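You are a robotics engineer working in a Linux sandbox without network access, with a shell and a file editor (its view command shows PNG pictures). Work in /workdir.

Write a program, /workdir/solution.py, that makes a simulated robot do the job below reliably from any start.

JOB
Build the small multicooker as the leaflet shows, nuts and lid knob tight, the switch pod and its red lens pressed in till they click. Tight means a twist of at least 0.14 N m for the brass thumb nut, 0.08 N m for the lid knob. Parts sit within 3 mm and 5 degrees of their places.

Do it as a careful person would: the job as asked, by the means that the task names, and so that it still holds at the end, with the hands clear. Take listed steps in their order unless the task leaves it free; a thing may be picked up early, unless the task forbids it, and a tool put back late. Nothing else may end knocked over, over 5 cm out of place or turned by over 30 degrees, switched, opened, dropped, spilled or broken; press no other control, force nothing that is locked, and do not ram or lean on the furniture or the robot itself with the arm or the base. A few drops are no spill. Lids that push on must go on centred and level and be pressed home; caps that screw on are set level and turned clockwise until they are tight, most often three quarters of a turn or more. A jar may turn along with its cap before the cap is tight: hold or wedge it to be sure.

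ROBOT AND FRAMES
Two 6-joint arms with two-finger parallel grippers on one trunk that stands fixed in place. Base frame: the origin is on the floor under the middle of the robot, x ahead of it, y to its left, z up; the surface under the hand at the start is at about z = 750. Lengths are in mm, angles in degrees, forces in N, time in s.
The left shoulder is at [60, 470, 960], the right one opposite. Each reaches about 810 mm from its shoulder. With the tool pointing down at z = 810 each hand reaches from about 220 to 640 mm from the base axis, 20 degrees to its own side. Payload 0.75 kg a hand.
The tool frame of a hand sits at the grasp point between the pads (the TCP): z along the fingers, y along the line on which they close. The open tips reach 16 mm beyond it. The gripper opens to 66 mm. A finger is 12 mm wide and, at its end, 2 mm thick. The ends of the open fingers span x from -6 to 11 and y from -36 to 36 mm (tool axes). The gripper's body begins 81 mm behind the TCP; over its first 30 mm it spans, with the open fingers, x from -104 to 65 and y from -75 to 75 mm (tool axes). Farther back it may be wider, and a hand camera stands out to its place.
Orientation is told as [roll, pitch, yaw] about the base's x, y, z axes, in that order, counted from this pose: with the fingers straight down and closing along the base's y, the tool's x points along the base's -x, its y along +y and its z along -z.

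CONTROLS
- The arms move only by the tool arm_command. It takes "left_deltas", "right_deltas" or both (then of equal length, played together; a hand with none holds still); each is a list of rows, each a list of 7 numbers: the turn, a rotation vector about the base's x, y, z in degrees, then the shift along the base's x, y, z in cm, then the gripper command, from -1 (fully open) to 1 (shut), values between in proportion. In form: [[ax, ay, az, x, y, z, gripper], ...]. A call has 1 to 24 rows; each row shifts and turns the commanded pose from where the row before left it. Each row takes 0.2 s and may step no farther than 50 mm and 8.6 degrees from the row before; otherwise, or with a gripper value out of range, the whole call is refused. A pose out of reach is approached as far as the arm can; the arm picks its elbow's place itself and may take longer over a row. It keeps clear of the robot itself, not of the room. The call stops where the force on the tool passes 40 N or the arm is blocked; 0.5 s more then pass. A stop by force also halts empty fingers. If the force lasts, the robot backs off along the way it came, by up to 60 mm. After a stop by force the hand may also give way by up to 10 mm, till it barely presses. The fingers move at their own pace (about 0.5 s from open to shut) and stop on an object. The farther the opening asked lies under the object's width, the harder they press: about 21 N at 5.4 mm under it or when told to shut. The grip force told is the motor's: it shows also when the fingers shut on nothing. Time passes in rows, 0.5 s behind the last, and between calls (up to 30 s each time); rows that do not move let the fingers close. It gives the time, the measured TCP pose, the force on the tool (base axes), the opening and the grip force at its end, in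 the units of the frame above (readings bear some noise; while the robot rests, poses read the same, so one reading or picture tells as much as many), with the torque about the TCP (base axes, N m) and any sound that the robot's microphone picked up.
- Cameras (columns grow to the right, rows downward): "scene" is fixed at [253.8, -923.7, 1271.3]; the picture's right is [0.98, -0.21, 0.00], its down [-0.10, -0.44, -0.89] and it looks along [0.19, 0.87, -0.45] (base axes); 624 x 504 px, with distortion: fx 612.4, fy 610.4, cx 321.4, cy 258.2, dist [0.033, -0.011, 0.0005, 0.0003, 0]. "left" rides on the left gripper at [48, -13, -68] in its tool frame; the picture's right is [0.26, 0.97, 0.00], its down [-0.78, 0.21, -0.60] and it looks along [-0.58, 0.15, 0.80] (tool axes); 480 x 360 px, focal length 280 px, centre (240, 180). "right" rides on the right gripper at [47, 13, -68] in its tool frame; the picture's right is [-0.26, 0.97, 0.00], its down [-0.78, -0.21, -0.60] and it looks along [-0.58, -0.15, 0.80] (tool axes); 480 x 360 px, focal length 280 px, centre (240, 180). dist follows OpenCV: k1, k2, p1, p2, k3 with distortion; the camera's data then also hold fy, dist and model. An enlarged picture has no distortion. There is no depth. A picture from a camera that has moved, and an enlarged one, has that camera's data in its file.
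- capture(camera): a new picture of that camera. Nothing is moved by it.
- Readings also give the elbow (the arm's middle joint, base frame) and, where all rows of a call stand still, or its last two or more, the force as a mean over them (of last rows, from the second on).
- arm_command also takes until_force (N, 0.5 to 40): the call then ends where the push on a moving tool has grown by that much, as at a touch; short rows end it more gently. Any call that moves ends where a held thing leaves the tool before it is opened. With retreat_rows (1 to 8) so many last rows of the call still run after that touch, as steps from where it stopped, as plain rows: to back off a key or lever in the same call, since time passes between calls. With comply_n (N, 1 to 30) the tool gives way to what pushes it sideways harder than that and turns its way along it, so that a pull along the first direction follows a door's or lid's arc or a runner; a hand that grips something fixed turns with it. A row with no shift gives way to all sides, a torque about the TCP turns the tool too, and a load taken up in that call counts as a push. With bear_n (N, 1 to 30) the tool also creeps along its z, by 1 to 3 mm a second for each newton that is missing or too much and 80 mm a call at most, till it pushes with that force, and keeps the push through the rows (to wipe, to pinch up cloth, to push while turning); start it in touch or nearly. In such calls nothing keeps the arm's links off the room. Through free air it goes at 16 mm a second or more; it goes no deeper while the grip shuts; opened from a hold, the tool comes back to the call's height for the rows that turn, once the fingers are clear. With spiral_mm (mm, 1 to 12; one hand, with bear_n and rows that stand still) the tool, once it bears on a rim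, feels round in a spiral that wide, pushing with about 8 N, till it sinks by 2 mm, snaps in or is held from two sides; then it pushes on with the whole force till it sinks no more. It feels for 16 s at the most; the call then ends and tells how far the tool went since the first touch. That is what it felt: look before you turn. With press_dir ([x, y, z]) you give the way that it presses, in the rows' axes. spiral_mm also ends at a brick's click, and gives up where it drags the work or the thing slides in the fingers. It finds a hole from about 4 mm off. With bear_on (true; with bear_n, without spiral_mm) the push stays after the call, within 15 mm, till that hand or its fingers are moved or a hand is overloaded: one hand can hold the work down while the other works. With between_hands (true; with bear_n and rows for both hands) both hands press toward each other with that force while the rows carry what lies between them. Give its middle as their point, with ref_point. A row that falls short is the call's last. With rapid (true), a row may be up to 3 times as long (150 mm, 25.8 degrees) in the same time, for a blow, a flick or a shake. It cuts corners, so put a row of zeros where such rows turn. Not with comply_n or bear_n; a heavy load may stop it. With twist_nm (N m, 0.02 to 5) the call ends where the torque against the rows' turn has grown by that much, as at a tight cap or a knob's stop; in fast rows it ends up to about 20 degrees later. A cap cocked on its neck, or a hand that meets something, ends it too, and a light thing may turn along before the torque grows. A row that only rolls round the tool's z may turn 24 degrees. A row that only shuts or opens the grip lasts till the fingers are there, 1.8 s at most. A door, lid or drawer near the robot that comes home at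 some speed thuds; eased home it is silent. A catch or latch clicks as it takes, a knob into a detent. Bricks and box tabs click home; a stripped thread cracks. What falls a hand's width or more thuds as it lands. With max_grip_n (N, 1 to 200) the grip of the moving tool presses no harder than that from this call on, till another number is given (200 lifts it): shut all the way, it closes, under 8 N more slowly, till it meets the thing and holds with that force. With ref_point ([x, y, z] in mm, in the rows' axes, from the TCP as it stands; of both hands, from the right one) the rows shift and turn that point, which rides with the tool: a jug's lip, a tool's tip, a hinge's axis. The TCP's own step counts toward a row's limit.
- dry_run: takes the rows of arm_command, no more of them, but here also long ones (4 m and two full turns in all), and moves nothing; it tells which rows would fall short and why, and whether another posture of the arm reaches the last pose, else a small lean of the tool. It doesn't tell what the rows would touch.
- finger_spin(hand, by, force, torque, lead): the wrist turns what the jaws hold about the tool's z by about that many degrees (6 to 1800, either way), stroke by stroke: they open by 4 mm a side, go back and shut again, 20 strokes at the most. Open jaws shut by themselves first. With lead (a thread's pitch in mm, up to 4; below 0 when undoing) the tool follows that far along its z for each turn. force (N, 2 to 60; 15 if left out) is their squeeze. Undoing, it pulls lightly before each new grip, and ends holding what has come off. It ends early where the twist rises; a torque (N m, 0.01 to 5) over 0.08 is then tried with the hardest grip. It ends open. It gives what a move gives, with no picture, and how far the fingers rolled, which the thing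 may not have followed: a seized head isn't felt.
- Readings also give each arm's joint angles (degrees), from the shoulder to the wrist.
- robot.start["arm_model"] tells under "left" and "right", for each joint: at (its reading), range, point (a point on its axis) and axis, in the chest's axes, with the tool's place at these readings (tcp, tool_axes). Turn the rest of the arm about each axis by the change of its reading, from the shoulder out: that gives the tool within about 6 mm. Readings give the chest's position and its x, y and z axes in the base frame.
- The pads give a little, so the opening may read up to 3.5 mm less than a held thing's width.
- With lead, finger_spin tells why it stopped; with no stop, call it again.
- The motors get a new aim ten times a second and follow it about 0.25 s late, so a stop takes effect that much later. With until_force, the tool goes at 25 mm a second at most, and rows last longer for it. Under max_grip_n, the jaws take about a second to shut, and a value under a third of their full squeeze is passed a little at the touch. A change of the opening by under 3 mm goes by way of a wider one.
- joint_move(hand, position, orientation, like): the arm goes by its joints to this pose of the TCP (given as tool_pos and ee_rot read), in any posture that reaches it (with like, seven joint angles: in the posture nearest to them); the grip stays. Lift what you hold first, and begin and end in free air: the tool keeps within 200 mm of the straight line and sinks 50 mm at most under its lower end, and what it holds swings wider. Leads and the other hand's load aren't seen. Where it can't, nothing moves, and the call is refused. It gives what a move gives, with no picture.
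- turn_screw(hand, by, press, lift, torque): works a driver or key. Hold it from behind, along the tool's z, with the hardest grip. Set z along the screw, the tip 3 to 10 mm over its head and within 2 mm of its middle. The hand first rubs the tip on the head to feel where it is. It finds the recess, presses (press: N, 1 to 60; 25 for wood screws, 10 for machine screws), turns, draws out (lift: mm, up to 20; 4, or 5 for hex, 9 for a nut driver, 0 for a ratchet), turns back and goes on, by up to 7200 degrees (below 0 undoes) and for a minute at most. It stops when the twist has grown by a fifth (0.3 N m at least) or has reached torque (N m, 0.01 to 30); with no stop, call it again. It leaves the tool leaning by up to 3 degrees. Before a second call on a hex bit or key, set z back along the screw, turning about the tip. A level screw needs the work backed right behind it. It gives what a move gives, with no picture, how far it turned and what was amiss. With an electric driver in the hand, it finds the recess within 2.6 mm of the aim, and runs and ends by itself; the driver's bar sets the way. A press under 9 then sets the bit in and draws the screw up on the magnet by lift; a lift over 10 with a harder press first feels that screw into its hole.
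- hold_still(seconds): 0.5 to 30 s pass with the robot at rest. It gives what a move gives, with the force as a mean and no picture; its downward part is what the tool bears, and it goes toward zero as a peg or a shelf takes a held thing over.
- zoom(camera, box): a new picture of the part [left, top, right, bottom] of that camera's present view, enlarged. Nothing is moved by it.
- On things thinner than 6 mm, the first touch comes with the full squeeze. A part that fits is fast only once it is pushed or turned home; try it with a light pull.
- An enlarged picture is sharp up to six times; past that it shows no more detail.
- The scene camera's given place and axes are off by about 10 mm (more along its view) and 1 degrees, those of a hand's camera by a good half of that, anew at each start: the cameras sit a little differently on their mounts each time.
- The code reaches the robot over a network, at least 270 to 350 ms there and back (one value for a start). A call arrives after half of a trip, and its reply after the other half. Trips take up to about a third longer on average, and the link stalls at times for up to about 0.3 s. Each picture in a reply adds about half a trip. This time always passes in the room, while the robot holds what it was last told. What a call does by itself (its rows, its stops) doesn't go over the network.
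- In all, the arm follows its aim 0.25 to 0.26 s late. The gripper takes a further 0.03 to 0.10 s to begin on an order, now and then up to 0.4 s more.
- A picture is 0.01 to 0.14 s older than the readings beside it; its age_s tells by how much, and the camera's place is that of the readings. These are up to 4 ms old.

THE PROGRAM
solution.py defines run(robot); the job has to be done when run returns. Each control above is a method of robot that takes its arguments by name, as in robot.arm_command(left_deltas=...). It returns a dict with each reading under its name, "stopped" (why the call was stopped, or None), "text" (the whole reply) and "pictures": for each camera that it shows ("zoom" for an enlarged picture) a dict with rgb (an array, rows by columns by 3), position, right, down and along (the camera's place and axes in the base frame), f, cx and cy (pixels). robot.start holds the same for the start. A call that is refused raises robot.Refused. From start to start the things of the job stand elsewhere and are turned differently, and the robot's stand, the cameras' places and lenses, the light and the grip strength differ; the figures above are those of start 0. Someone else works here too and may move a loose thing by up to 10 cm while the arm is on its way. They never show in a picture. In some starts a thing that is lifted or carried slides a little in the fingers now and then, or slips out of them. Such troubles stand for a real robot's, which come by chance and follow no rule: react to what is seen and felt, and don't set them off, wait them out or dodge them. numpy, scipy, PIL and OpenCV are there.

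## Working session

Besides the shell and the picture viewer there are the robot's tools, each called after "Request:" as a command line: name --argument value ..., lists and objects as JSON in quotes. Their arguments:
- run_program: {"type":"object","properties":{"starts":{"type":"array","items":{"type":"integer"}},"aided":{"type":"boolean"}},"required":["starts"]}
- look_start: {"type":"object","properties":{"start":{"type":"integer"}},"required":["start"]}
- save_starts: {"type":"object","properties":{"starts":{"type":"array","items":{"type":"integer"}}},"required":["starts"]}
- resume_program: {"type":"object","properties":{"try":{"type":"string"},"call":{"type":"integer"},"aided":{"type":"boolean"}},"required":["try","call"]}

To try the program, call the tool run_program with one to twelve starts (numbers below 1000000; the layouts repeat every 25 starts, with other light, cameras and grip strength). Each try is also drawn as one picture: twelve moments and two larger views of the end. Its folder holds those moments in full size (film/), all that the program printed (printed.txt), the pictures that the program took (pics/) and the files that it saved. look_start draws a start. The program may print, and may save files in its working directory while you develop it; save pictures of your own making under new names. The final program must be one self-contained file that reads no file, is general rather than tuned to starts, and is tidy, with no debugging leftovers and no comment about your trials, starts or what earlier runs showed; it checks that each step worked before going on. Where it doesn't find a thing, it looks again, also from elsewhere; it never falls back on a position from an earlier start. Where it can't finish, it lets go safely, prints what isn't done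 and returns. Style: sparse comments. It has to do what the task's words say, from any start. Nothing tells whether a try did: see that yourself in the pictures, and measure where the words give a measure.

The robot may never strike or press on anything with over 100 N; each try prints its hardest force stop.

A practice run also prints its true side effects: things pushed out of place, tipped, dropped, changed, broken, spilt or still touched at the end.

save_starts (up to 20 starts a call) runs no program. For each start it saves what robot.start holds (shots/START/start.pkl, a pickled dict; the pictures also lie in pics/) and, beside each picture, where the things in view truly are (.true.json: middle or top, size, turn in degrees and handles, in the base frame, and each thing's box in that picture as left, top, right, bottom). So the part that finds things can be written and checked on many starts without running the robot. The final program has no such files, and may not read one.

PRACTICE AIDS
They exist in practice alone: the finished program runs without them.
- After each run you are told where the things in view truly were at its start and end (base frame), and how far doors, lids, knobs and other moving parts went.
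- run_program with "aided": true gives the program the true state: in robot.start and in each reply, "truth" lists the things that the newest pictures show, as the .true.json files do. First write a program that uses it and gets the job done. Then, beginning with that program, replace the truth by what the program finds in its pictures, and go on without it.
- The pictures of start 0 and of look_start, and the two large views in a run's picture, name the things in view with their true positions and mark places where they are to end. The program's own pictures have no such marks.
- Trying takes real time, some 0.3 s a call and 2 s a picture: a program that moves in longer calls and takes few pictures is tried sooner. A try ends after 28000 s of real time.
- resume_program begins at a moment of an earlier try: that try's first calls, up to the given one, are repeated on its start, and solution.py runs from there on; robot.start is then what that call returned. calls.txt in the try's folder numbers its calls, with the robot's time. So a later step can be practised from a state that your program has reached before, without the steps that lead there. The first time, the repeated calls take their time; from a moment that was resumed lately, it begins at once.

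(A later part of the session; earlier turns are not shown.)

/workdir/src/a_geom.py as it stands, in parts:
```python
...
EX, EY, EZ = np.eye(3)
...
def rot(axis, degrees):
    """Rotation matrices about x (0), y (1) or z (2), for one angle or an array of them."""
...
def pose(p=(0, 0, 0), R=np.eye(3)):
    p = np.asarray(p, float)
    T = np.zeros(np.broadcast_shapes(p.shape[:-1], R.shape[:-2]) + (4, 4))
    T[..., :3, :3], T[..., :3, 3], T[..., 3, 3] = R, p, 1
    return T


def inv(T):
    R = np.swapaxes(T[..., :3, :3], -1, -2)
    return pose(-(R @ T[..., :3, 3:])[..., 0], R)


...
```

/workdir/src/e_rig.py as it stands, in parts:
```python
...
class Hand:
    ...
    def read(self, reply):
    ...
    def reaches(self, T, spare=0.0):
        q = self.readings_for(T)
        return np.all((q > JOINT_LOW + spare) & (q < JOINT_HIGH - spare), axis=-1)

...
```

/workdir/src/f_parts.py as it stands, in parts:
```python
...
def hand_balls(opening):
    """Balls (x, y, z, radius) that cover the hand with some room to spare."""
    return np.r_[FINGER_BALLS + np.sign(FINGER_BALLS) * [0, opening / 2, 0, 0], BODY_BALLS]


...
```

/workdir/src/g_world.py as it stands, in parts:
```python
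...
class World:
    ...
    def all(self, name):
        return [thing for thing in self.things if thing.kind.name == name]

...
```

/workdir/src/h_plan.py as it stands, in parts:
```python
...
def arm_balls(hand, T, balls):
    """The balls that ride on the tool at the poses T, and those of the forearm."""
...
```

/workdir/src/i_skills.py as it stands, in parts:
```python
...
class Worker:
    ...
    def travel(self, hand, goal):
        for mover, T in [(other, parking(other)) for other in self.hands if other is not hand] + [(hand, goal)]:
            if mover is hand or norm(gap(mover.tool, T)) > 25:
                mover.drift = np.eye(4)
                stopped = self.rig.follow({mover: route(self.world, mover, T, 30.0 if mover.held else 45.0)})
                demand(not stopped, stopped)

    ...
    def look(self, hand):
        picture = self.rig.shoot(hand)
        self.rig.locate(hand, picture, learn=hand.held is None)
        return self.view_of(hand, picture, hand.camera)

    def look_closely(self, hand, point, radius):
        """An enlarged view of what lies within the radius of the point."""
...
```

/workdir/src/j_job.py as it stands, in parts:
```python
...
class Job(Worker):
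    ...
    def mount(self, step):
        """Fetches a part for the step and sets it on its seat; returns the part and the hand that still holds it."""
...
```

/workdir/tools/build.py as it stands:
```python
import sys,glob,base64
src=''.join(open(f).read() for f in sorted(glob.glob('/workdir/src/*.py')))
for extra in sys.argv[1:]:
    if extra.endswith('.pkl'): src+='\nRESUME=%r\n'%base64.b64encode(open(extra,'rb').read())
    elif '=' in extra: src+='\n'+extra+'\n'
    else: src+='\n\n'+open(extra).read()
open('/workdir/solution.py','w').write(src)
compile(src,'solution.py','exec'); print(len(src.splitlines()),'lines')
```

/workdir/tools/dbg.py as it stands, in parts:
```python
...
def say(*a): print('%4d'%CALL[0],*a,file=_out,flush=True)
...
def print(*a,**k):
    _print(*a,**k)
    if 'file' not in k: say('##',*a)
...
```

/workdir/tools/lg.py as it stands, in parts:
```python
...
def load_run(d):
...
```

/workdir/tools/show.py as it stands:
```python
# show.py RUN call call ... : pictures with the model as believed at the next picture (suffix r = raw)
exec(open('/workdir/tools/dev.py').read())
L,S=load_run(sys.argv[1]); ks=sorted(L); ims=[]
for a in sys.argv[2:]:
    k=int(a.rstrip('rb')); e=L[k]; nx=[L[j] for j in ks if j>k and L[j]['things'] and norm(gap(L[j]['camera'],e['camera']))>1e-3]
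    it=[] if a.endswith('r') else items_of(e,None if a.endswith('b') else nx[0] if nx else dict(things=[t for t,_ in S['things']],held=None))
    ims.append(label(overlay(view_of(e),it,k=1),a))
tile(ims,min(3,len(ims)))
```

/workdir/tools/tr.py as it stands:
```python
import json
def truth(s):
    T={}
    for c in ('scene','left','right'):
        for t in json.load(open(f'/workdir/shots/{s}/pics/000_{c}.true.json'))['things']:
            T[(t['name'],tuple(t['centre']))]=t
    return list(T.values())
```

```bash
cd /workdir && grep -n "paddle" runs/038_start0/trace.txt | head; sed -n '/===== paddle/,+16p' runs/038_start0/trace.txt; python tools/show.py 038_start0 573 574 574r 579b 584b 584r; cat tools/dev.py; cat tools/tune.py
```

```text
151: 571 ===== paddle t=1153 cpu=34 wall=908
152: 571 PICK paddle left [598.  29. 831.] tilt 40 -> seat tilt 38
154: 574 confirm paddle True [-0.  -0.1 -0.4  1.8 -1.5 -0.8] tilt 3 drift [0. 0. 0. 0. 0. 0.]
201: 613 ## Setback: the paddle does not go in
 571 ===== paddle t=1153 cpu=34 wall=908
 571 PICK paddle left [598.  29. 831.] tilt 40 -> seat tilt 38
 573 travel left [562.  34. 942.] err [-0.4 -0.  -0.4 -1.9 -4.9 -0.4]
 574 confirm paddle True [-0.  -0.1 -0.4  1.8 -1.5 -0.8] tilt 3 drift [0. 0. 0. 0. 0. 0.]
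 575   settle [ 2.2 -2.2  0.5] 1
 577   settle [-0.1 -0.3  0.3] 2
 578 picked True open 19.4 of 20.5
 579 travel left [ 429.  -11. 1001.] err [ 0.5 -0.9 -0.4 -1.6  1.8 -4.8]
 580   size_up 0.64 len 659 [ 1.7 -2.1  3.4 -3.7  1.2  3.8] open 19.2
 580   cooker 0.00/0.00 len 0 [0. 0. 0. 0.] [ 0. -8. -8.  0.]
 580   parent 0.00 len 0 [0. 0. 0. 0. 0. 0.]
 582   size_up 0.61 len 654 [ 1.6 -2.1  3.2 -3.7  1.3  3.8] open 19.2
 582   parent 0.00 len 0 [0. 0. 0. 0. 0. 0.]
 584   size_up 0.62 len 654 [ 1.6 -2.2  3.3 -3.8  1.3  3.9] open 19.2
 584   parent 0.00 len 0 [0. 0. 0. 0. 0. 0.]
 584 lined up [-0.2 -0.5 -0.   1.8 -0.3 47. ]
 585   touch [-0.8 -0.5  0.2  0.8 -1.8  5. ] F [ 3.3 -3.6  7.6]
import sys,pickle,json,glob,os
sys.path.insert(0,'/workdir/tools')
for _f in sorted(glob.glob('/workdir/src/*.py')): exec(compile(open(_f).read(),_f,'exec'))
np.set_printoptions(suppress=True,precision=2,linewidth=200)
from mont import mont
from tr import truth
CH={'left':Chain(-1,[60,470,960]),'right':Chain(1,[60,-470,960])}
def picq(h,p): return CH[h].inverse(pose(p['position'],Rotation.from_matrix(np.array([p['right'],p['down'],p['along']]).T).as_matrix())@inv(MOUNTS[h]))
exec(open('/workdir/tools/draw.py').read())
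exec(open('/workdir/tools/tune.py').read())
exec(open('/workdir/tools/plot.py').read())
exec(open('/workdir/tools/sv.py').read())
exec(open('/workdir/tools/lg.py').read())
import inspect
from scipy.spatial import cKDTree
def coarse(shape,views,T,spread,n=1500,level=None,others=()):
    rng=np.random.default_rng(0); L=np.linalg.cholesky(spread+1e-9*np.eye(6))
    lines=[v.lines(shape,T,others) for v in views]
    for sc in (1,.5,.25):
        st=rng.normal(size=(n,6))@L.T*sc; st[0]=0
        P=pose(T[:3,3]+st[:,3:],Rotation.from_rotvec(st[:,:3],degrees=True).as_matrix()@T[:3,:3])
        s=0
        for v,l in zip(views,lines):
            if len(l)<3: continue
            lv=int(np.clip(np.round(np.log2(0.3*sc*np.sqrt(np.diag(spread)[3:].max())*v.scale(T[:3,3]))),0,4))
            a,b=v.support(l,T,st[:,3:],lv); s=s+a/b
        T=shifted(T,st[np.argmax(s),3:])
    return T
def tune(make,views,Ts,spreads,fixed=(),its=6,sig=1.0,others=None,start=None,wide=.5):
    par={k:p.default for k,p in inspect.signature(make).parameters.items()}; par.update(start or {}); p0=dict(par); names=[k for k in par if k not in fixed]
    G=list(Ts); Ts=list(Ts); n=len(names)
    for it in range(its):
        sh=make(**par); per=[make(**{**par,k:par[k]+.25}) for k in names]; rows=[]
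        for k,v in enumerate(views):
            T=Ts[k]; L=v.lines(sh,T); sc=v.scale(apply(T,sh.centre)); fl=np.hypot(.55,.06*sc); w=min(max(fl,sc*wide*[1,.8,.6,.4,.2,0][min(it,5)]),10)
            if len(L)<4: continue
            off,st,J,ln=v.probe(L,T,T[:3,3],2.5*w); J=J[:,:6]; D=np.zeros((len(L),n))
            for j,s2 in enumerate(per):
                L2=s2.lines(apply(inv(T),v.camera[:3,3]),T[2,:3],99999,lambda p:np.ones(len(p),bool)); key=lambda l:np.c_[l[:,:3],np.abs(unit(l[:,3:6]))]
                d,i=cKDTree(key(L2)).query(key(L)); dd=L2[i,:3]-L[:,:3]; t=unit(unit(L[:,3:6])+unit(L2[i,3:6])*np.sign(np.sum(L[:,3:6]*L2[i,3:6],1))[:,None]); dd-=t*np.sum(dd*t,1)[:,None]
                D[:,j]=np.sum(J[:,3:]*(dd@T[:3,:3].T),1)/.25*(norm(dd)<.6)
            F=np.zeros((len(L),n+6*len(views))); F[:,:n]=D; F[:,n+6*k:n+6*k+6]=J
            rows.append((off,st,F,np.minimum(ln/(4*fl),1),np.tile([w,fl],(len(L),1))))
        off,st,F,wt,wd=(np.concatenate(p) for p in zip(*rows))
        from scipy.linalg import block_diag
        prior=block_diag(np.eye(n)/sig**2,*[np.linalg.inv(s) for s in spreads]); x0=np.r_[[par[k]-p0[k] for k in names],np.concatenate([gap(g,t) for g,t in zip(G,Ts)])]
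        ap=st**2/(st**2+2)*np.sqrt(st/(st.max(1,keepdims=True)+1e-6)); x=np.zeros(len(x0))
        for s in (1,1,.8,.7):
            w=np.maximum(wd[:,0]*s,wd[:,1]); m=off-(F@x)[:,None]; nr=np.exp(-.5*(m/w[:,None])**2)
            b=ap*nr/((ap*nr).sum(1,keepdims=True)+.15)*(wt/w**2)[:,None]; H=F.T@(F*b.sum(1)[:,None])+prior
            x+=np.linalg.solve(H,F.T@(b*m).sum(1)-prior@(x0+x))
        for j,k in enumerate(names): par[k]+=x[j]
        Ts=[nudged(T,x[n+6*k:n+6*k+6]) for k,T in enumerate(Ts)]
    sd=np.sqrt(np.diag(np.linalg.inv(H)))
    print(make.__name__,', '.join(f'{k}={par[k]:.2f}'+('?' if sd[j]>.25 else '') for j,k in enumerate(names)))
    return make(**par),Ts,par
def camspread(v,T,a=.3,s=.5):
    A=np.eye(6); r=T[:3,3]-v.camera[:3,3]; A[3:,:3]=np.radians(np.cross(np.eye(3),r)).T
    return A@spread_of(a,s)@A.T
import re,ast
def tune_src(name,views,Ts,spreads,write=False,**k):
    src=open('/workdir/src/f_parts.py').read()
    node=[n for n in ast.parse(src).body if isinstance(n,ast.Assign) and getattr(n.targets[0],'id','')==name][0]
    text=ast.get_source_segment(src,node.value); lits=list(dict.fromkeys(re.findall(r'\d+\.\d+',text))); nm={l:'p'+l.replace('.','_') for l in lits}
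    ns={}; exec('def %s_(%s): return %s'%(name,','.join(f'{nm[l]}={l}' for l in lits),re.sub(r'\d+\.\d+',lambda m:nm[m.group()],text)),globals(),ns)
    k['fixed']=[nm[l] for l in k.get('fixed',())]
    sh,Ts,par=tune(ns[name+'_'],views,Ts,spreads,**k)
    return sh,Ts,re.sub(r'\d+\.\d+',lambda m:'%.2f'%par[nm[m.group()]],text)Traceback (most recent call last):
  File "/workdir/tools/show.py", line 5, in <module>
    k=int(a.rstrip('rb')); e=L[k]; nx=[L[j] for j in ks if j>k and L[j]['things'] and norm(gap(L[j]['camera'],e['camera']))>1e-3]
                             ~^^^
KeyError: 573
```

View /workdir/start0/pics/000_scene.png

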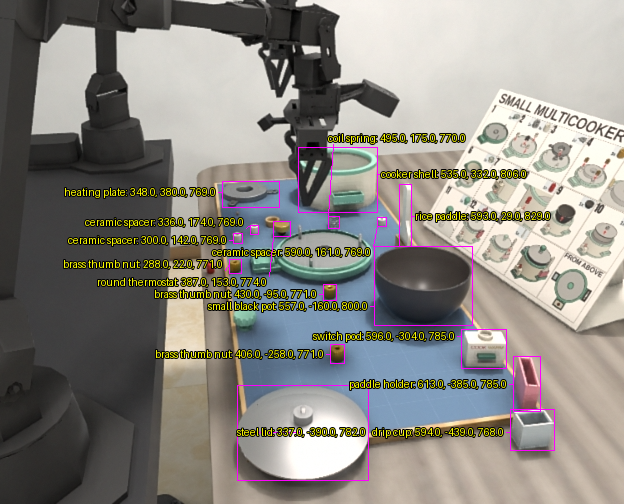

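```bash
cd /workdir && cat > tmp/a.py <<'E'
exec(open('/workdir/tools/dev.py').read())
L,S=load_run('038_start0'); print([(k,round(L[k]['f'])) for k in sorted(L) if k>570])
E
python tmp/a.py; python tools/show.py 038_start0 574 574r 580r 580b 584b 584r; cat tools/lg.py tools/tsv.py tools/sv.py
```

```text
[(571, 532), (574, 280), (580, 280), (582, 280), (584, 280), (589, 280), (591, 280), (593, 280), (598, 280), (600, 280), (602, 280), (607, 280), (609, 280)]
NAMES=[k.name for k in KINDS.values() for _ in range(COUNTS[k.name])]
def load_run(d):
    d=glob.glob('/workdir/runs/'+d)[0]; L=pickle.load(open(d+'/log.pkl','rb')); out={}
    st=sorted(glob.glob(d+'/state_*.pkl'),key=lambda f:int(f.split('_')[-1][:-4])); S=pickle.load(open(st[-1],'rb')) if st else None
    fs=[f for f in sorted(glob.glob(d+'/pics/*.png'),key=lambda f:int(os.path.basename(f).split('_')[0])) if not os.path.basename(f).startswith('000')]
    cs=[int(l.split()[0]) for l in open(d+'/calls.txt') if l.split()[-1] in ('capture','zoom')]
    m=dict(zip(cs[::-1],fs[::-1]))
    for e in L:
        if e['call'] in m: e['file']=m[e['call']]; e['dir']=d; out[e['call']]=e
    return out,S
def pic_of(e): return dict(rgb=np.ascontiguousarray(cv2.imread(e['file'])[...,::-1]),f=e['f'],cx=e['middle'][0],cy=e['middle'][1])
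def view_of(e):
    v=View(pic_of(e),e['camera'],e['white'])
    if e['held'] is not None: v.hiders=[(FINGER,e['tool']@np.diag([1,s,1,1])@pose(EY*(e['opening']+1)/2)) for s in (1,-1)]
    else:
        for c in finger_corners(e['opening'],2.): v.cover(apply(e['tool'],c))
    return v
def items_of(e,nxt=None):
    Ts=list((nxt or e)['things'] or [])
    if e['held'] is not None: Ts[e['held']]=e['tool']@(nxt if nxt and nxt['held']==e['held'] else e)['hold']
    return [(KINDS[n].shape,T) for n,T in zip(NAMES,Ts) if T is not None]
def tile(ims,cols,name='tmp/m.png'):
    ims=list(ims)+[ims[0]*0]*(-len(ims)%cols)
    cv2.imwrite('/workdir/'+name,np.vstack([np.hstack(ims[i:i+cols]) for i in range(0,len(ims),cols)])[...,::-1])
def label(im,t): cv2.putText(im,str(t),(5,20),0,.6,(255,255,0),2); return im
# tsv.py kind [fix=..]: tune a shape on the survey views of layouts 0-11
exec(open('/workdir/tools/dev.py').read())
name=sys.argv[1]; kind=KINDS[name]; V=[];TS=[];SP=[];TAG=[]; args=sys.argv[2:]
fix=[x for a in args if a.startswith('fix=') for x in a[4:].split(',')]
for s in range(12):
    views,cal=load_sv(s); W=pickle.load(open(f'/workdir/tmp/w{s}.pkl','rb'))
    Ts=W[1]
    for i,n in enumerate(NAMES):
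        T=Ts[i]
        if n!=name or T is None or tilt_of(T)>2: continue
        others=[(KINDS[m].shape,U) for j,(m,U) in enumerate(zip(NAMES,Ts)) if j!=i and U is not None]
        for k,v in enumerate(views):
            if v.shows(apply(T,kind.shape.points[::10]),others).mean()<(.75 if name in ("pot","lid") else .45): continue
            v.hiders=others; sp=about(spread_of([.2,.2,.5],[1,1,.3]),T,apply(T,kind.middle))
            V.append(v); TS.append(T); SP.append(sp); TAG.append('%d:%d'%(s,k))
pick=np.unique(np.linspace(0,len(V)-1,min(len(V),24)).astype(int)); V,TS,SP,TAG=([x[i] for i in pick] for x in (V,TS,SP,TAG))
sh,Ts,text=tune_src(name.upper(),V,TS,SP,fixed=fix,wide=1.5,sig=2.,its=8); print(text); print(len(V),np.round([refine(sh,[v],T,T,s,reach=.5).share for v,T,s in zip(V,Ts,SP)],2))
pick=np.unique(np.linspace(0,len(V)-1,min(len(V),6)).astype(int))
tile([label(overlay(V[i],[(sh,Ts[i])],k=2,crop=(apply(Ts[i],kind.middle),240)),TAG[i]) for i in pick],3)
TN={'ceramic spacer':'spacer','coil spring':'spring','heating plate':'plate','round thermostat':'thermostat','cooker shell':'shell','small black pot':'pot','steel lid':'lid','drip cup':'cup','paddle holder':'holder','rice paddle':'paddle','brass thumb nut':'nut','switch pod':'pod','pilot lens':'lens','lid knob':'knob','cooker base':'base'}
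def load_sv(s):
    L,X,P=pickle.load(open(f'/workdir/tmp/sv{s}.pkl','rb')); cal=Calibration(CH); cal.x=X; cal.P=P
    white={h:np.median(np.log(np.vstack([e['pic']['rgb'][mat_pixels(e['pic']['rgb'].astype(np.float32))] for e in L if e['h']==h])+4.),0) for h in CH}
    V=[]
    for e in L:
        C=e['T'] if e['T'] is not None else cal.camera(e['h'],e['q'])[0]
        v=View(e['pic'],C,white[e['h']]); V.append(v)
        for p in finger_corners(66,3): v.cover(apply(C@inv(cal.mount(e['h'])),p))
    return V,cal
```

View /workdir/tmp/m.png

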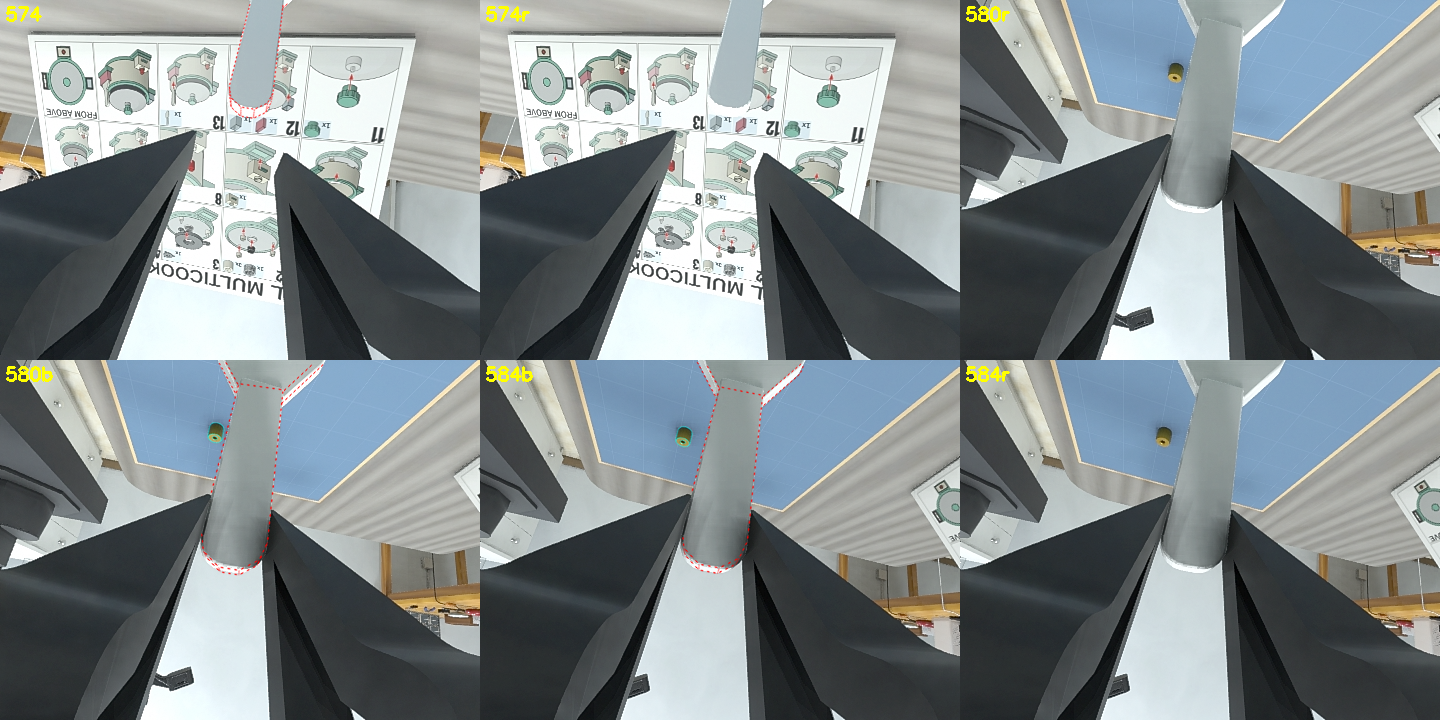

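```bash
cd /workdir && cat tmp/nonuts.py; cat > tmp/x3.py <<'E'
def main(job):
    t=job.world.all('paddle')[0]; W=job.world
    for hand,az,sl,d in [(1,20,55,230),(1,45,62,200),(1,70,55,200),(1,88,50,200),(1,45,35,200),(0,-30,55,230),(0,-55,62,200),(0,-85,50,200)]:
        hand=job.hands[hand]; p=t.middle
        R=rot(2,az)@rot(1,180-sl)@rot(2,90)
        T=pose(p-d*R[:,2]+15*EZ,R)@inv(job.rig.cal.mount(hand.name))
        room=W.room(arm_balls(hand,T,hand_balls(66))).min()
        say(az,sl,hand.reaches(T),room)
        if not hand.reaches(T) or room<10: continue
        hand.width=66; job.travel(hand,T); job.look(hand); job.look_closely(hand,p,75); job.look_closely(hand,p+35*EZ,38); job.look_closely(hand,p-20*EZ,38)
E
python tools/build.py tools/dbg.py runs/038_start0/state_571.pkl tmp/nonuts.py tmp/x3.py; cat > tmp/a.py <<'E'
import json,glob
for s in range(12):
    f=glob.glob(f'/workdir/shots/{s}/pics/*scene*.true.json')
    if not f: continue
    d=json.load(open(f[0])); d=d if isinstance(d,list) else d.get('things',d)
    print(s,[t for t in d if 'rice' in t['name']])
E
python tmp/a.py
```

```text
_all=list(STEPS); del STEPS[5:8]
def step_of(name): return next(step for step in _all if step.name == name)
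2497 lines
0 [{'name': 'rice paddle', 'centre': [593.0, 29.0, 829.0], 'size': [46.0, 8.0, 135.0], 'yaw': -90.0, 'tilt': 1, 'foot_top_z': [762.0, 897.0], 'box': [399, 184, 411, 246]}]
1 [{'name': 'rice paddle', 'centre': [643.0, -21.0, 829.0], 'size': [46.0, 8.0, 135.0], 'yaw': -90.0, 'tilt': 1, 'foot_top_z': [762.0, 897.0], 'box': [229, 205, 242, 269]}]
2 [{'name': 'rice paddle', 'centre': [543.0, 79.0, 829.0], 'size': [46.0, 8.0, 135.0], 'yaw': -90.0, 'tilt': 1, 'foot_top_z': [762.0, 897.0], 'box': [225, 189, 243, 257]}]
3 [{'name': 'rice paddle', 'centre': [593.0, 29.0, 829.0], 'size': [46.0, 8.0, 135.0], 'yaw': -90.0, 'tilt': 1, 'foot_top_z': [762.0, 897.0], 'box': [362, 236, 374, 292]}]
4 [{'name': 'rice paddle', 'centre': [543.0, -171.0, 829.0], 'size': [46.0, 8.0, 135.0], 'yaw': -90.0, 'tilt': 1, 'foot_top_z': [762.0, 897.0], 'box': [370, 201, 386, 250]}]
5 [{'name': 'rice paddle', 'centre': [643.0, 79.0, 829.0], 'size': [46.0, 8.0, 135.0], 'yaw': -90.0, 'tilt': 1, 'foot_top_z': [762.0, 897.0], 'box': [396, 223, 406, 267]}]
6 [{'name': 'rice paddle', 'centre': [543.0, -71.0, 829.0], 'size': [46.0, 8.0, 135.0], 'yaw': -90.0, 'tilt': 1, 'foot_top_z': [762.0, 897.0], 'box': [392, 177, 409, 206]}]
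7 [{'name': 'rice paddle', 'centre': [593.0, -71.0, 829.0], 'size': [46.0, 8.0, 135.0], 'yaw': -90.0, 'tilt': 1, 'foot_top_z': [762.0, 897.0], 'box': [400, 185, 412, 246]}]
8 [{'name': 'rice paddle', 'centre': [643.0, -121.0, 829.0], 'size': [46.0, 8.0, 135.0], 'yaw': -90.0, 'tilt': 1, 'foot_top_z': [762.0, 897.0], 'box': [210, 191, 224, 254]}]
9 [{'name': 'rice paddle', 'centre': [693.0, 29.0, 829.0], 'size': [46.0, 8.0, 135.0], 'yaw': -90.0, 'tilt': 1, 'foot_top_z': [762.0, 897.0], 'box': [344, 197, 361, 257]}]
10 [{'name': 'rice paddle', 'centre': [643.0, 79.0, 829.0], 'size': [46.0, 8.0, 135.0], 'yaw': -90.0, 'tilt': 1, 'foot_top_z': [762.0, 897.0], 'box': [223, 198, 239, 257]}]
11 [{'name': 'rice paddle', 'centre': [543.0, -121.0, 829.0], 'size': [46.0, 8.0, 135.0], 'yaw': -90.0, 'tilt': 1, 'foot_top_z': [762.0, 897.0], 'box': [428, 190, 441, 250]}]
```

Request:
resume_program --try "038_start0" --call 571

```text
start 0: the program ran to its end; ended at 1181 s after 27 calls; force stops 0; side effects: none; picture: runs/039_start0/film.png
truly, at the start (base frame, mm): ceramic spacer middle [336.0, 174.0, 769.0], turned -58.0 degrees; ceramic spacer middle [300.0, 142.0, 769.0], turned -96.0 degrees; ceramic spacer middle [590.0, 161.0, 769.0], turned 115.0 degrees; coil spring middle [495.0, 175.0, 770.0], turned 6.0 degrees; heating plate middle [348.0, 380.0, 769.0], turned -90.0 degrees; round thermostat middle [387.0, 153.0, 774.0], turned 61.0 degrees; cooker shell middle [535.0, 332.0, 806.0], turned -90.0 degrees; small black pot middle [557.0, -160.0, 800.0], turned -166.0 degrees; steel lid middle [337.0, -390.0, 782.0], turned -115.0 degrees; drip cup middle [594.0, -439.0, 768.0], turned -92.0 degrees; paddle holder middle [613.0, -385.0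, 785.0], turned -19.0 degrees; rice paddle middle [593.0, 29.0, 829.0], turned -90.0 degrees; brass thumb nut middle [430.0, -95.0, 771.0], turned 12.0 degrees; brass thumb nut middle [288.0, 22.0, 771.0], turned -64.0 degrees; brass thumb nut middle [406.0, -258.0, 771.0], turned 176.0 degrees; switch pod middle [596.0, -304.0, 785.0], turned -12.0 degrees
truly, at the end (base frame, mm): cooker shell middle [408.0, 88.0, 826.0], turned -79.0 degrees; small black pot middle [410.0, 85.0, 848.0], turned -123.0 degrees; steel lid middle [409.0, 86.0, 900.0], turned -5.0 degrees; drip cup middle [304.0, -72.0, 780.0], turned 150.0 degrees; paddle holder middle [450.0, -63.0, 785.0], turned 86.0 degrees; rice paddle middle [594.0, 29.0, 829.0], turned -90.0 degrees; brass thumb nut middle [430.0, -95.0, 771.0], turned 12.0 degrees; brass thumb nut middle [406.0, -258.0, 771.0], turned 176.0 degrees; switch pod middle [298.0, 66.0, 797.0], turned -80.0 degrees; pilot lens middle [301.0, 67.0, 825.0], turned -74.0 degrees; lid knob middle [409.0, 86.0, 925.0], turned 42.0 degrees; cooker base middle [387.0, 83.0, 785.0], turned -79.0 degrees; cooker kit board middle [450.0, 30.0, 769.0], turned -90.0 degrees
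done 14 calls 598 t=1179 cpu=5 wall=56
```

View /workdir/runs/039_start0/film.png

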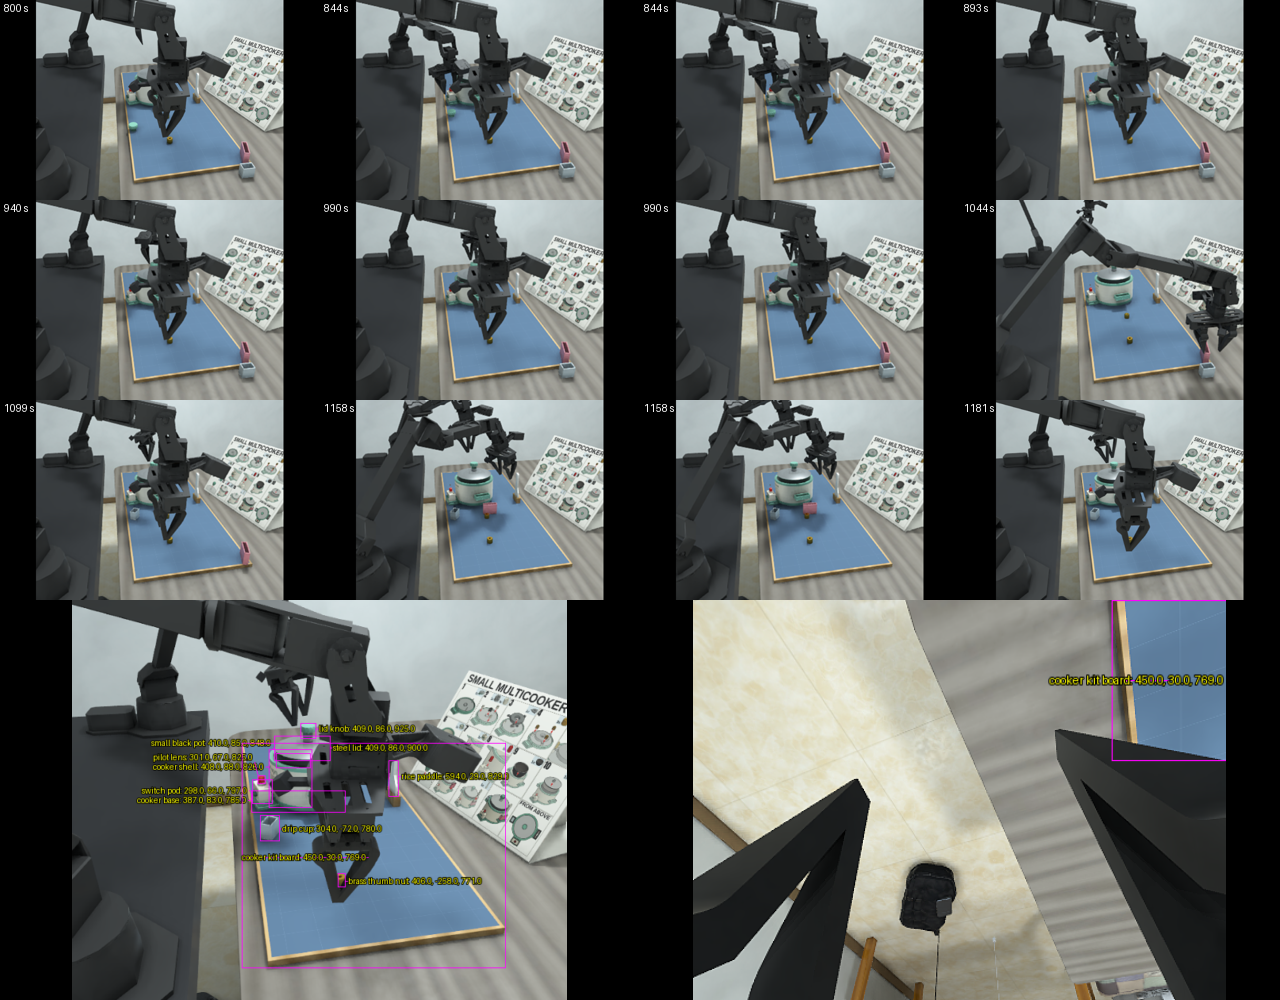

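```bash
cd /workdir && cat runs/039_start0/trace.txt; grep -n "PICK\|=====" runs/038_start0/trace.txt; tail -5 runs/038_start0/printed.txt; sed -n '500,506p;568,574p' runs/038_start0/calls.txt; tail -30 runs/039_start0/calls.txt | head -6
```

```text
 571 20 55 True 11.999999999999998
 574 travel right [491. -10. 928.] err [  3.    0.4 -14.1  24.6 -45.    5.4]
 578 45 62 True 11.999999999999998
 581 travel right [530. -40. 900.] err [  2.2   2.7 -11.6  12.3 -36.8  -3.8]
 585 70 55 False 11.999999999999998
 585 88 50 False 11.999999999999998
 585 45 35 False 11.999999999999998
 585 -30 55 True 11.999999999999998
 587 travel left [494.  87. 934.] err [  -1.     7.    19.1 -111.1  -92.1  110.6]
 591 -55 62 True 11.999999999999998
 594 travel left [538. 112. 905.] err [   3.8   12.7   43.3 -153.5 -117.1   89. ]
 598 -85 50 False 11.999999999999998
 598 ===== end t=1179 cpu=5 wall=56
2: 393 ===== knob t=0 cpu=2 wall=0
3: 393 PICK knob right [ 294. -158.  774.] tilt 0 -> [298. -51. 762.] tilt 0
14: 408 PICK knob left [298. -51. 774.] tilt 0 -> seat tilt 0
85: 502 ===== cup t=1015 cpu=18 wall=647
86: 502 PICK cup right [ 598. -439.  768.] tilt 30 -> [308. -51. 762.] tilt 60
91: 507 PICK cup right [ 598. -440.  768.] tilt 1 -> [308. -71. 762.] tilt 0
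102: 522 PICK cup left [308. -71. 780.] tilt 8 -> seat tilt 8
125: 546 ===== holder t=1107 cpu=28 wall=810
126: 546 PICK holder right [ 617. -386.  785.] tilt 8 -> seat tilt 7
151: 571 ===== paddle t=1153 cpu=34 wall=908
152: 571 PICK paddle left [598.  29. 831.] tilt 40 -> seat tilt 38
202: 613 ===== end t=1230 cpu=38 wall=1125
Setback: the paddle does not go in
done 14 calls 613 t=1230 cpu=38 wall=1125
500 1015.3 s arm_command
501 1015.7 s capture
502 1016.3 s zoom
503 1024.1 s arm_command
504 1030.3 s arm_command
505 1033.6 s arm_command
506 1034.0 s capture
568 1151.1 s arm_command
569 1152.8 s arm_command
570 1153.2 s capture
571 1153.8 s zoom
572 1161.1 s arm_command
573 1166.4 s arm_command
574 1166.8 s capture
569 1145.0 s arm_command
570 1145.4 s capture
571 1146.0 s zoom
572 1148.1 s arm_command
573 1149.1 s arm_command
574 1153.0 s arm_command
```

```bash
cd /workdir && python tools/show.py 039_start0 576r 577r 578r 583r 584r 585r; cat src/d_view.py | sed -n '95,175p'
```

```text
        angle, length = 2 * np.arctan2(run[:, 0], -run[:, 1]), norm(run)
        p = np.float32(apply(self.back, points)) + np.float32(offsets @ self.camera[:3, :3])[:, None]
        uv = p[..., :2] * (np.float32(self.f) / np.maximum(p[..., 2:], 1)) + np.float32(self.middle)
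        waves = sample(self.field(level), (uv - 0.5) / 2 ** max(level - 1, 0) + 0.5)
        agree = np.einsum("onk,kn->on", waves, np.float32([wave(k * angle) for k in (1, 2) for wave in (np.cos, np.sin)]))
        return np.minimum(agree, 1) @ length, length.sum()

    def probe(self, lines, T, pivot, reach):
        """Looks across the lines for edges: the edges' offsets and strengths, how the lines move with T and with the shape's size, their lengths."""
        points = apply(T, lines[:, :3])
        uv = self.project(points)
        run = self.project(apply(T, lines[:, :3] + lines[:, 3:6])) - uv
        across = unit(run)[:, ::-1] * [1, -1]
        steps = np.arange(-np.ceil(reach) - 1, np.ceil(reach) + 1.1, 0.7)
        at = uv[:, None] + steps[:, None] * across[:, None]
        gx, gy, (nx, ny) = sample(self.gx, at), sample(self.gy, at), across.T[:, :, None, None]
        rise = gx * nx + gy * ny
        size, askew = norm(rise), norm(gx * ny - gy * nx)
        lighter = np.sign(np.sum((self.project(apply(T, lines[:, :3] + lines[:, 9:])) - uv) * across, 1))
        contrary = (rise[:, 1:-1].sum(2) * (lighter * (norm(lines[:, 9:]) > 0.5))[:, None]) < 0
        low, mid, high = size[:, :-2], size[:, 1:-1], size[:, 2:]
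        crest = (mid > low) & (mid >= high) & (askew[:, 1:-1] < 0.5 * mid)
        offsets = steps[1:-1] + 0.35 * (low - high) / np.minimum(low - 2 * mid + high, -1e-6) * crest
        strength = crest * mid / sample(self.faint, uv)[:, None]
        strength = np.where(contrary, np.minimum(0.2 * strength, 0.7), strength)
        best = np.argsort(-strength, 1)[:, :5]
        local = apply(self.back, points)
        slope = np.c_[across, -np.sum(across * local[:, :2], 1) / local[:, 2]] * (self.f / local[:, 2:]) @ self.camera[:3, :3].T
        return (np.take_along_axis(offsets, best, 1), np.take_along_axis(strength, best, 1),
                np.c_[np.radians(np.cross(points - pivot, slope)), slope, np.sum(slope * (points - points.mean(0)), 1)], norm(run))


class Fit:
    """A pose found for a shape, its covariance, the share of its lines that lie on edges and their length in pixels."""

    def __init__(self, T, spread, share, length):
        self.T, self.spread, self.share, self.length = T, spread, share, length


def refine(shape, views, T, guess, spread, others=(), reach=1.5):
    """Draws the pose T onto the edges within `reach` mm, held by the covariance `spread` about `guess`."""
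    prior = np.diag([0] * 6 + [(shape.radius / 0.2) ** 2])
    prior[:6, :6] = np.linalg.inv(spread)
    for wide in (reach, reach / 2, 0.0):
        parts = []
        for view in views:
            lines, scale = view.lines(shape, T, others), view.scale(apply(T, shape.centre))
            if len(lines) > 3:
                floor = np.hypot(0.55, 0.1 * scale)
                width = min(max(0.6 * wide * scale, floor), 12)
                parts.append(view.probe(lines, T, T[:3, 3], 2.5 * width) + (np.tile([width, floor], (len(lines), 1)),))
        if not parts:
            return Fit(T, spread, 0.0, 0.0)
        offsets, strength, J, lengths, widths = (np.concatenate(p) for p in zip(*parts))
        clear = strength ** 2 / (strength ** 2 + 2)
        appeal = clear * np.sqrt(strength / (strength.max(1, keepdims=True) + 1e-6))
        weight = np.minimum(lengths / (6 * widths[:, 1]), 1)
        step, off = np.zeros(7), np.r_[gap(guess, T), 0]
        for shrink in (1, 1, 0.8, 0.6, 0.5, 0.5):
            width = np.maximum(widths[:, 0] * shrink, widths[:, 1])
            miss = offsets - (J @ step)[:, None]
            near = np.exp(-0.5 * (miss / width[:, None]) ** 2)
            belief = appeal * near / (np.sum(appeal * near, 1, keepdims=True) + 0.15) * (weight / width ** 2)[:, None]
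            info = J.T @ (J * belief.sum(1)[:, None])
            step += np.linalg.solve(info + prior, J.T @ np.sum(belief * miss, 1) - prior @ (off + step))
        T = nudged(T, step[:6])
        hit = np.max(clear * np.exp(-0.25 * (miss / widths[:, 1:]) ** 2), 1)
        share, length = np.sum(hit * lengths) / lengths.sum(), lengths.sum()
    return Fit(T, np.linalg.inv(info + prior)[:6, :6], share, length)


def snap(shape, views, T, spread, others, reach):
    """Refines the pose T first within `reach`, then finely."""
    return refine(shape, views, refine(shape, views, T, T, spread, others, reach).T, T, spread, others, 1.0)


def spread_of(turn, shift, R=np.eye(3)):
    """A pose's covariance from its turns and shifts about and along the axes R."""
    axes = np.kron(np.eye(2), R)
    return axes @ np.diag(np.square(np.r_[np.broadcast_to(turn, 3), np.broadcast_to(shift, 3)])) @ axes.T
```

View /workdir/tmp/m.png

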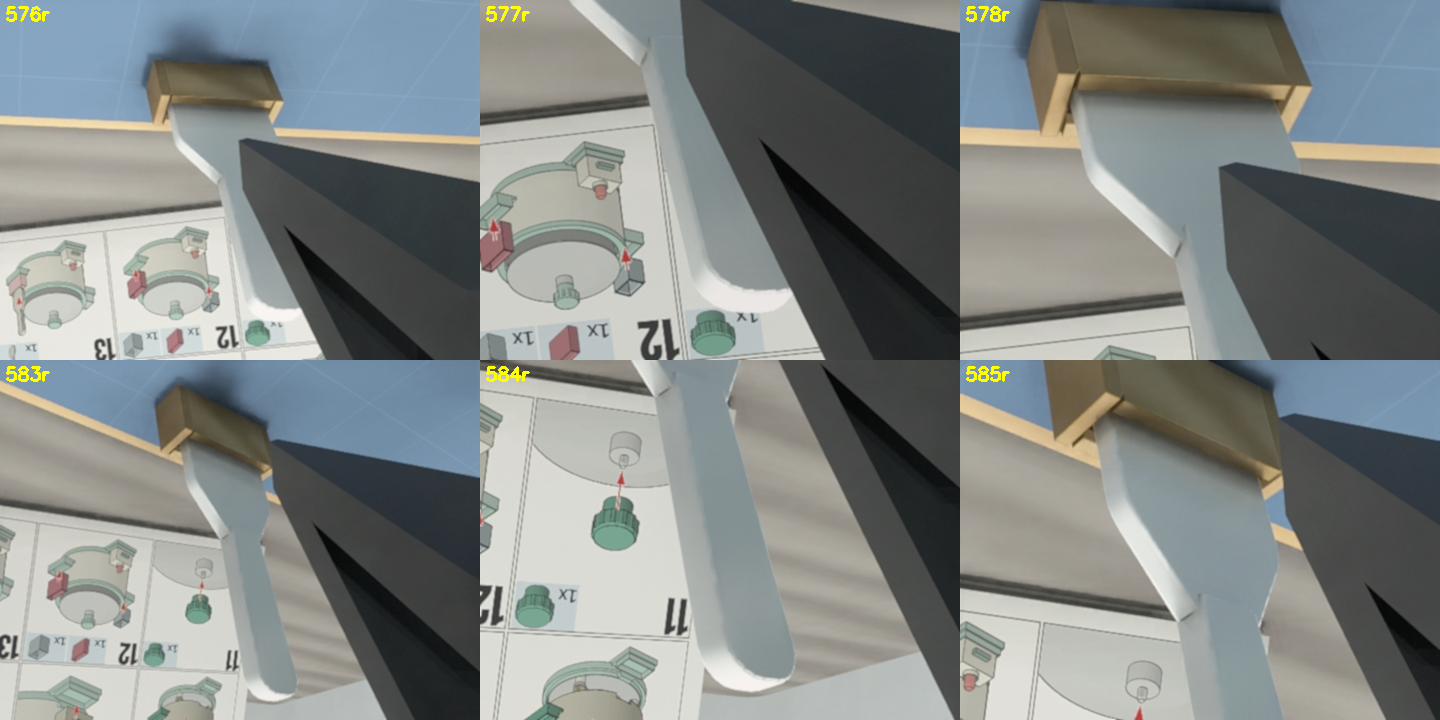

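```bash
cd /workdir && sed -n '1,196p' src/c_solids.py | sed -n '70,196p'; cat tmp/l10.py
```

```text
        dz = np.where(np.abs(dz) < 0.01, 0.01, dz)
        u, v = r0 + (p[..., 2] - z0) * dr / dz, d[..., 2] * dr / dz
        a = np.sum(d[..., :2] ** 2, -1) - v * v
        b = np.sum(d[..., :2] * p[..., :2], -1) - u * v
        square = b * b - a * (np.sum(p[..., :2] ** 2, -1) - u * u)
        t = (-b + np.array([1, -1])[:, None, None] * np.sqrt(np.abs(square))) / (a + 1e-12)
        share = (p[..., 2] + t * d[..., 2] - z0) / dz
        return np.any((square > 0) & (t > 0) & (t < 1) & (share >= 0) & (share <= 1), axis=(0, 2))

    def distance(self, points):
        p = points - self.at
        r, z = norm(p[:, :2])[:, None] - self.start[:, 0], p[:, 2:] - self.start[:, 1]
        dr, dz = self.run.T
        t = np.clip((r * dr + z * dz) / (dr * dr + dz * dz + 1e-9), 0, 1)
        nearest = np.sqrt(((r - t * dr) ** 2 + (z - t * dz) ** 2)[:, self.faces].min(1))
        crossings = ((z < 0) != (z < dz)) & (r < dr * z / np.where(dz == 0, 1, dz))
        return np.where(crossings.sum(1) % 2, -nearest, nearest)


class Block:
    """A convex piece with flat sides, given by its corners."""

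    def __init__(self, colour, corners, creases=True):
        self.colour, self.corners = colour, np.asarray(corners, float)
        hull = ConvexHull(self.corners)
        self.planes = np.unique(hull.equations.round(5), axis=0)
        self.low, self.high = self.corners.min(0), self.corners.max(0)
        self.centre, self.radius = (self.low + self.high) / 2, norm(self.high - self.low) / 2
        spacing = np.clip(self.radius / 12, 1, 2.5)
        edges, skin = [], []
        for k, (face, others) in enumerate(zip(hull.simplices, hull.neighbors)):
            normal, ends = hull.equations[k, :3], self.corners[face]
            for i, other in enumerate(others):
                a, b, beside = ends[i - 1], ends[i - 2], hull.equations[other, :3]
                count = int(norm(b - a) / spacing) + 1
                if other > k and normal @ beside < 0.9999:
                    edges += [np.r_[a + (b - a) * (j + 0.5) / count, (b - a) / count, normal, beside,
                                    creases and normal @ beside < 0.85] for j in range(count)]
            count = int(norm(np.cross(ends[1] - ends[0], ends[2] - ends[0])) / (10 * spacing ** 2) + 0.7)
            for j in range(count):
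                u, v = np.sqrt((j + 0.5) / count), (0.5 + 0.618 * j) % 1
                skin.append(np.r_[np.array([1 - u, u * v, u * (1 - v)]) @ ends, normal])
        self.edges, self.skin = np.array(edges), np.reshape(skin, (-1, 6))

    def moved(self, offset):
        return Block(self.colour, self.corners + offset)

    def limbs(self, eye):
        return np.zeros((0, 9))

    def blocks(self, points, eye):
        height = points @ self.planes[:, :3].T + self.planes[:, 3]
        rate = (eye - points) @ self.planes[:, :3].T + 1e-12
        t = -height / rate
        return np.where(rate < 0, t, 0).max(1).clip(0) < np.where(rate > 0, t, 1).min(1).clip(None, 1)

    def distance(self, points):
        outside = norm(np.maximum(np.maximum(self.low - points, points - self.high), 0))
        height = (points @ self.planes[:, :3].T + self.planes[:, 3]).max(1)
        return np.where(outside > 0, np.maximum(outside, height), height)


def box(colour, xs, ys, zs, turn=0.0, creases=True):
    return Block(colour, np.array(list(itertools.product(xs, ys, zs))) @ rot(2, turn).T, creases)


def walls(colour, xs, ys, zs, thickness):
    """The four walls of an open box with these outer measures."""
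    inner = (ys[0] + thickness, ys[1] - thickness)
    return [box(colour, (xs[0], xs[0] + thickness), ys, zs), box(colour, (xs[1] - thickness, xs[1]), ys, zs),
            box(colour, xs, (ys[0], inner[0]), zs), box(colour, xs, (inner[1], ys[1]), zs)]


class Shape:
    """A rigid union of pieces."""

    def __init__(self, *pieces):
        self.pieces = pieces
        edges = np.vstack([p.edges for p in pieces])
        self.points = np.vstack([edges[:, :3]] + [p.skin[:, :3] for p in pieces])
        self.centre = (self.points.min(0) + self.points.max(0)) / 2
        self.radius = norm(self.points - self.centre).max()
        signs = np.array([(1, 1), (1, -1), (-1, 1)])
        free = np.array([self.distance(edges[:, :3] + 0.15 * (a * edges[:, 6:9] + b * edges[:, 9:12])) > 0
                         for a, b in signs])
        sharp = edges[:, 12] > 0
        edges[sharp, 6:12] *= np.repeat(signs[free.argmax(0)], 3, 1)[sharp]
        self.edges = np.c_[edges, free.sum(0) - 2][np.where(sharp, free.sum(0) % 2 == 1, free[0])]
        self.skin = np.vstack([p.skin for p in pieces])
        self.colours = np.concatenate([np.full(len(p.skin), p.colour) for p in pieces])

    def distance(self, points, within=np.inf):
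        """Signed distances of the points; those over `within` may be told as that."""
        found = np.zeros(len(points)) + within
        for piece in self.pieces:
            near = np.nonzero(norm(points - piece.centre) < piece.radius + within)[0]
            if len(near):
                found[near] = np.minimum(found[near], piece.distance(points[near]))
        return found

    def blocks(self, points, eye):
        """Which of the points this shape hides from the eye."""
        hidden, sight = np.zeros(len(points), bool), unit(points - eye)
        for piece in self.pieces:
            along = sight @ (piece.centre - eye)
            near = np.nonzero(~hidden & (np.sum((piece.centre - eye) ** 2) - along ** 2 < piece.radius ** 2))[0]
            if len(near):
                hidden[near] = piece.blocks(points[near], eye)
        return hidden

    def lines(self, eye, up, most, framed):
        """The edges and limbs that show from the eye, of those that are `framed`.

        Each has a point, its run, a point just off the surface and, for a crease, the way in which
        it gets brighter: faces that look upward are the lighter ones.
        """
        e = self.edges
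        facing = [np.sum((eye - e[:, :3]) * e[:, k:k + 3], 1) > 0 for k in (6, 9)]
        apart = e[:, 6:9] - e[:, 9:12]
        lighter = apart * (e[:, 13] * (apart @ up) * facing[0] * facing[1])[:, None]
        found = np.c_[e[:, :6], unit(e[:, 6:9] + e[:, 9:12]), lighter][(facing[0] != facing[1]) | (facing[0] & (e[:, 12] > 0))]
        found = np.vstack([found] + [np.c_[limbs, 0 * limbs[:, :3]] for p in self.pieces for limbs in [p.limbs(eye)]])
        found = found[framed(found[:, :3])]
        stride = len(found) // most + 1
        found = found[::stride] * np.repeat([1, stride, 1, 1], 3)
        found[:, 6:9] = found[:, :3] + 0.25 * found[:, 6:9]
        return found[~self.blocks(found[:, 6:9], eye)]
exec(open('/workdir/tools/dev.py').read())
LOG,X=pickle.load(open('/workdir/runs/010_start0/log.pkl','rb')); cal=Calibration(CH); cal.x=X
FS=fingers(66,1.5)
def V(e): return View(e['pic'],e['T'],[(FS,e['T']@inv(cal.mount(e['h'])))])
def pairs(tag): return [(V(LOG[i]),V(LOG[i+1]),LOG[i]['ok']) for i in range(len(LOG)) if LOG[i]['tag']==tag]
OBJ={'spacer':('SPACER',(336,174,762),0),'spring':('SPRING',(495,175,762),0),'thermo':('THERMOSTAT',(387,153,762),0),'plate':('PLATE',(334,380,762),0),'shell':('SHELL',(535,328,762),0),'handle':('SHELL',(535,328,762),0),'base':('BASE',(450,29,762),0),'sock':('BASE',(450,29,762),0),'paddle':('PADDLE',(593,29,762),90),'nut':('NUT',(406,-258,762),0),'knob':('KNOB',(294,-154,762),0),'pot':('POT',(557,-160,762),0),'lid':('LID',(337,-390,762),0),'boss':('LID',(337,-390,762),0),'pod':('POD',(596,-304,762),78),'holder':('HOLDER',(613,-385,762),71),'cup':('CUP',(594,-439,750),-2),'wring':('FIXTURES',(450,29,762),0),'stand':('FIXTURES',(450,29,762),0)}
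def fitall(tags,wide=4):
    name,p,yaw=OBJ[tags[0]]; sh=globals()[name]; P=sum((pairs(t) for t in tags),[]); T0=pose(p,rot(2,yaw))
    sp=spread_of([.05,.05,1],[wide,wide,.1]); vs=[a for a,b,ok in P if ok]
    T1=refine(sh,vs,coarse(sh,vs,T0,sp),T0,sp).T; out=[]
    for a,b,ok in P:
        s=camspread(a,T1,.15 if ok else .4,.4 if ok else 1.5); f=refine(sh,[a,b],coarse(sh,[a,b],T1,s*3,500),T1,s,reach=.8); out.append((a,b,ok,f,s))
    return sh,T1,out
```

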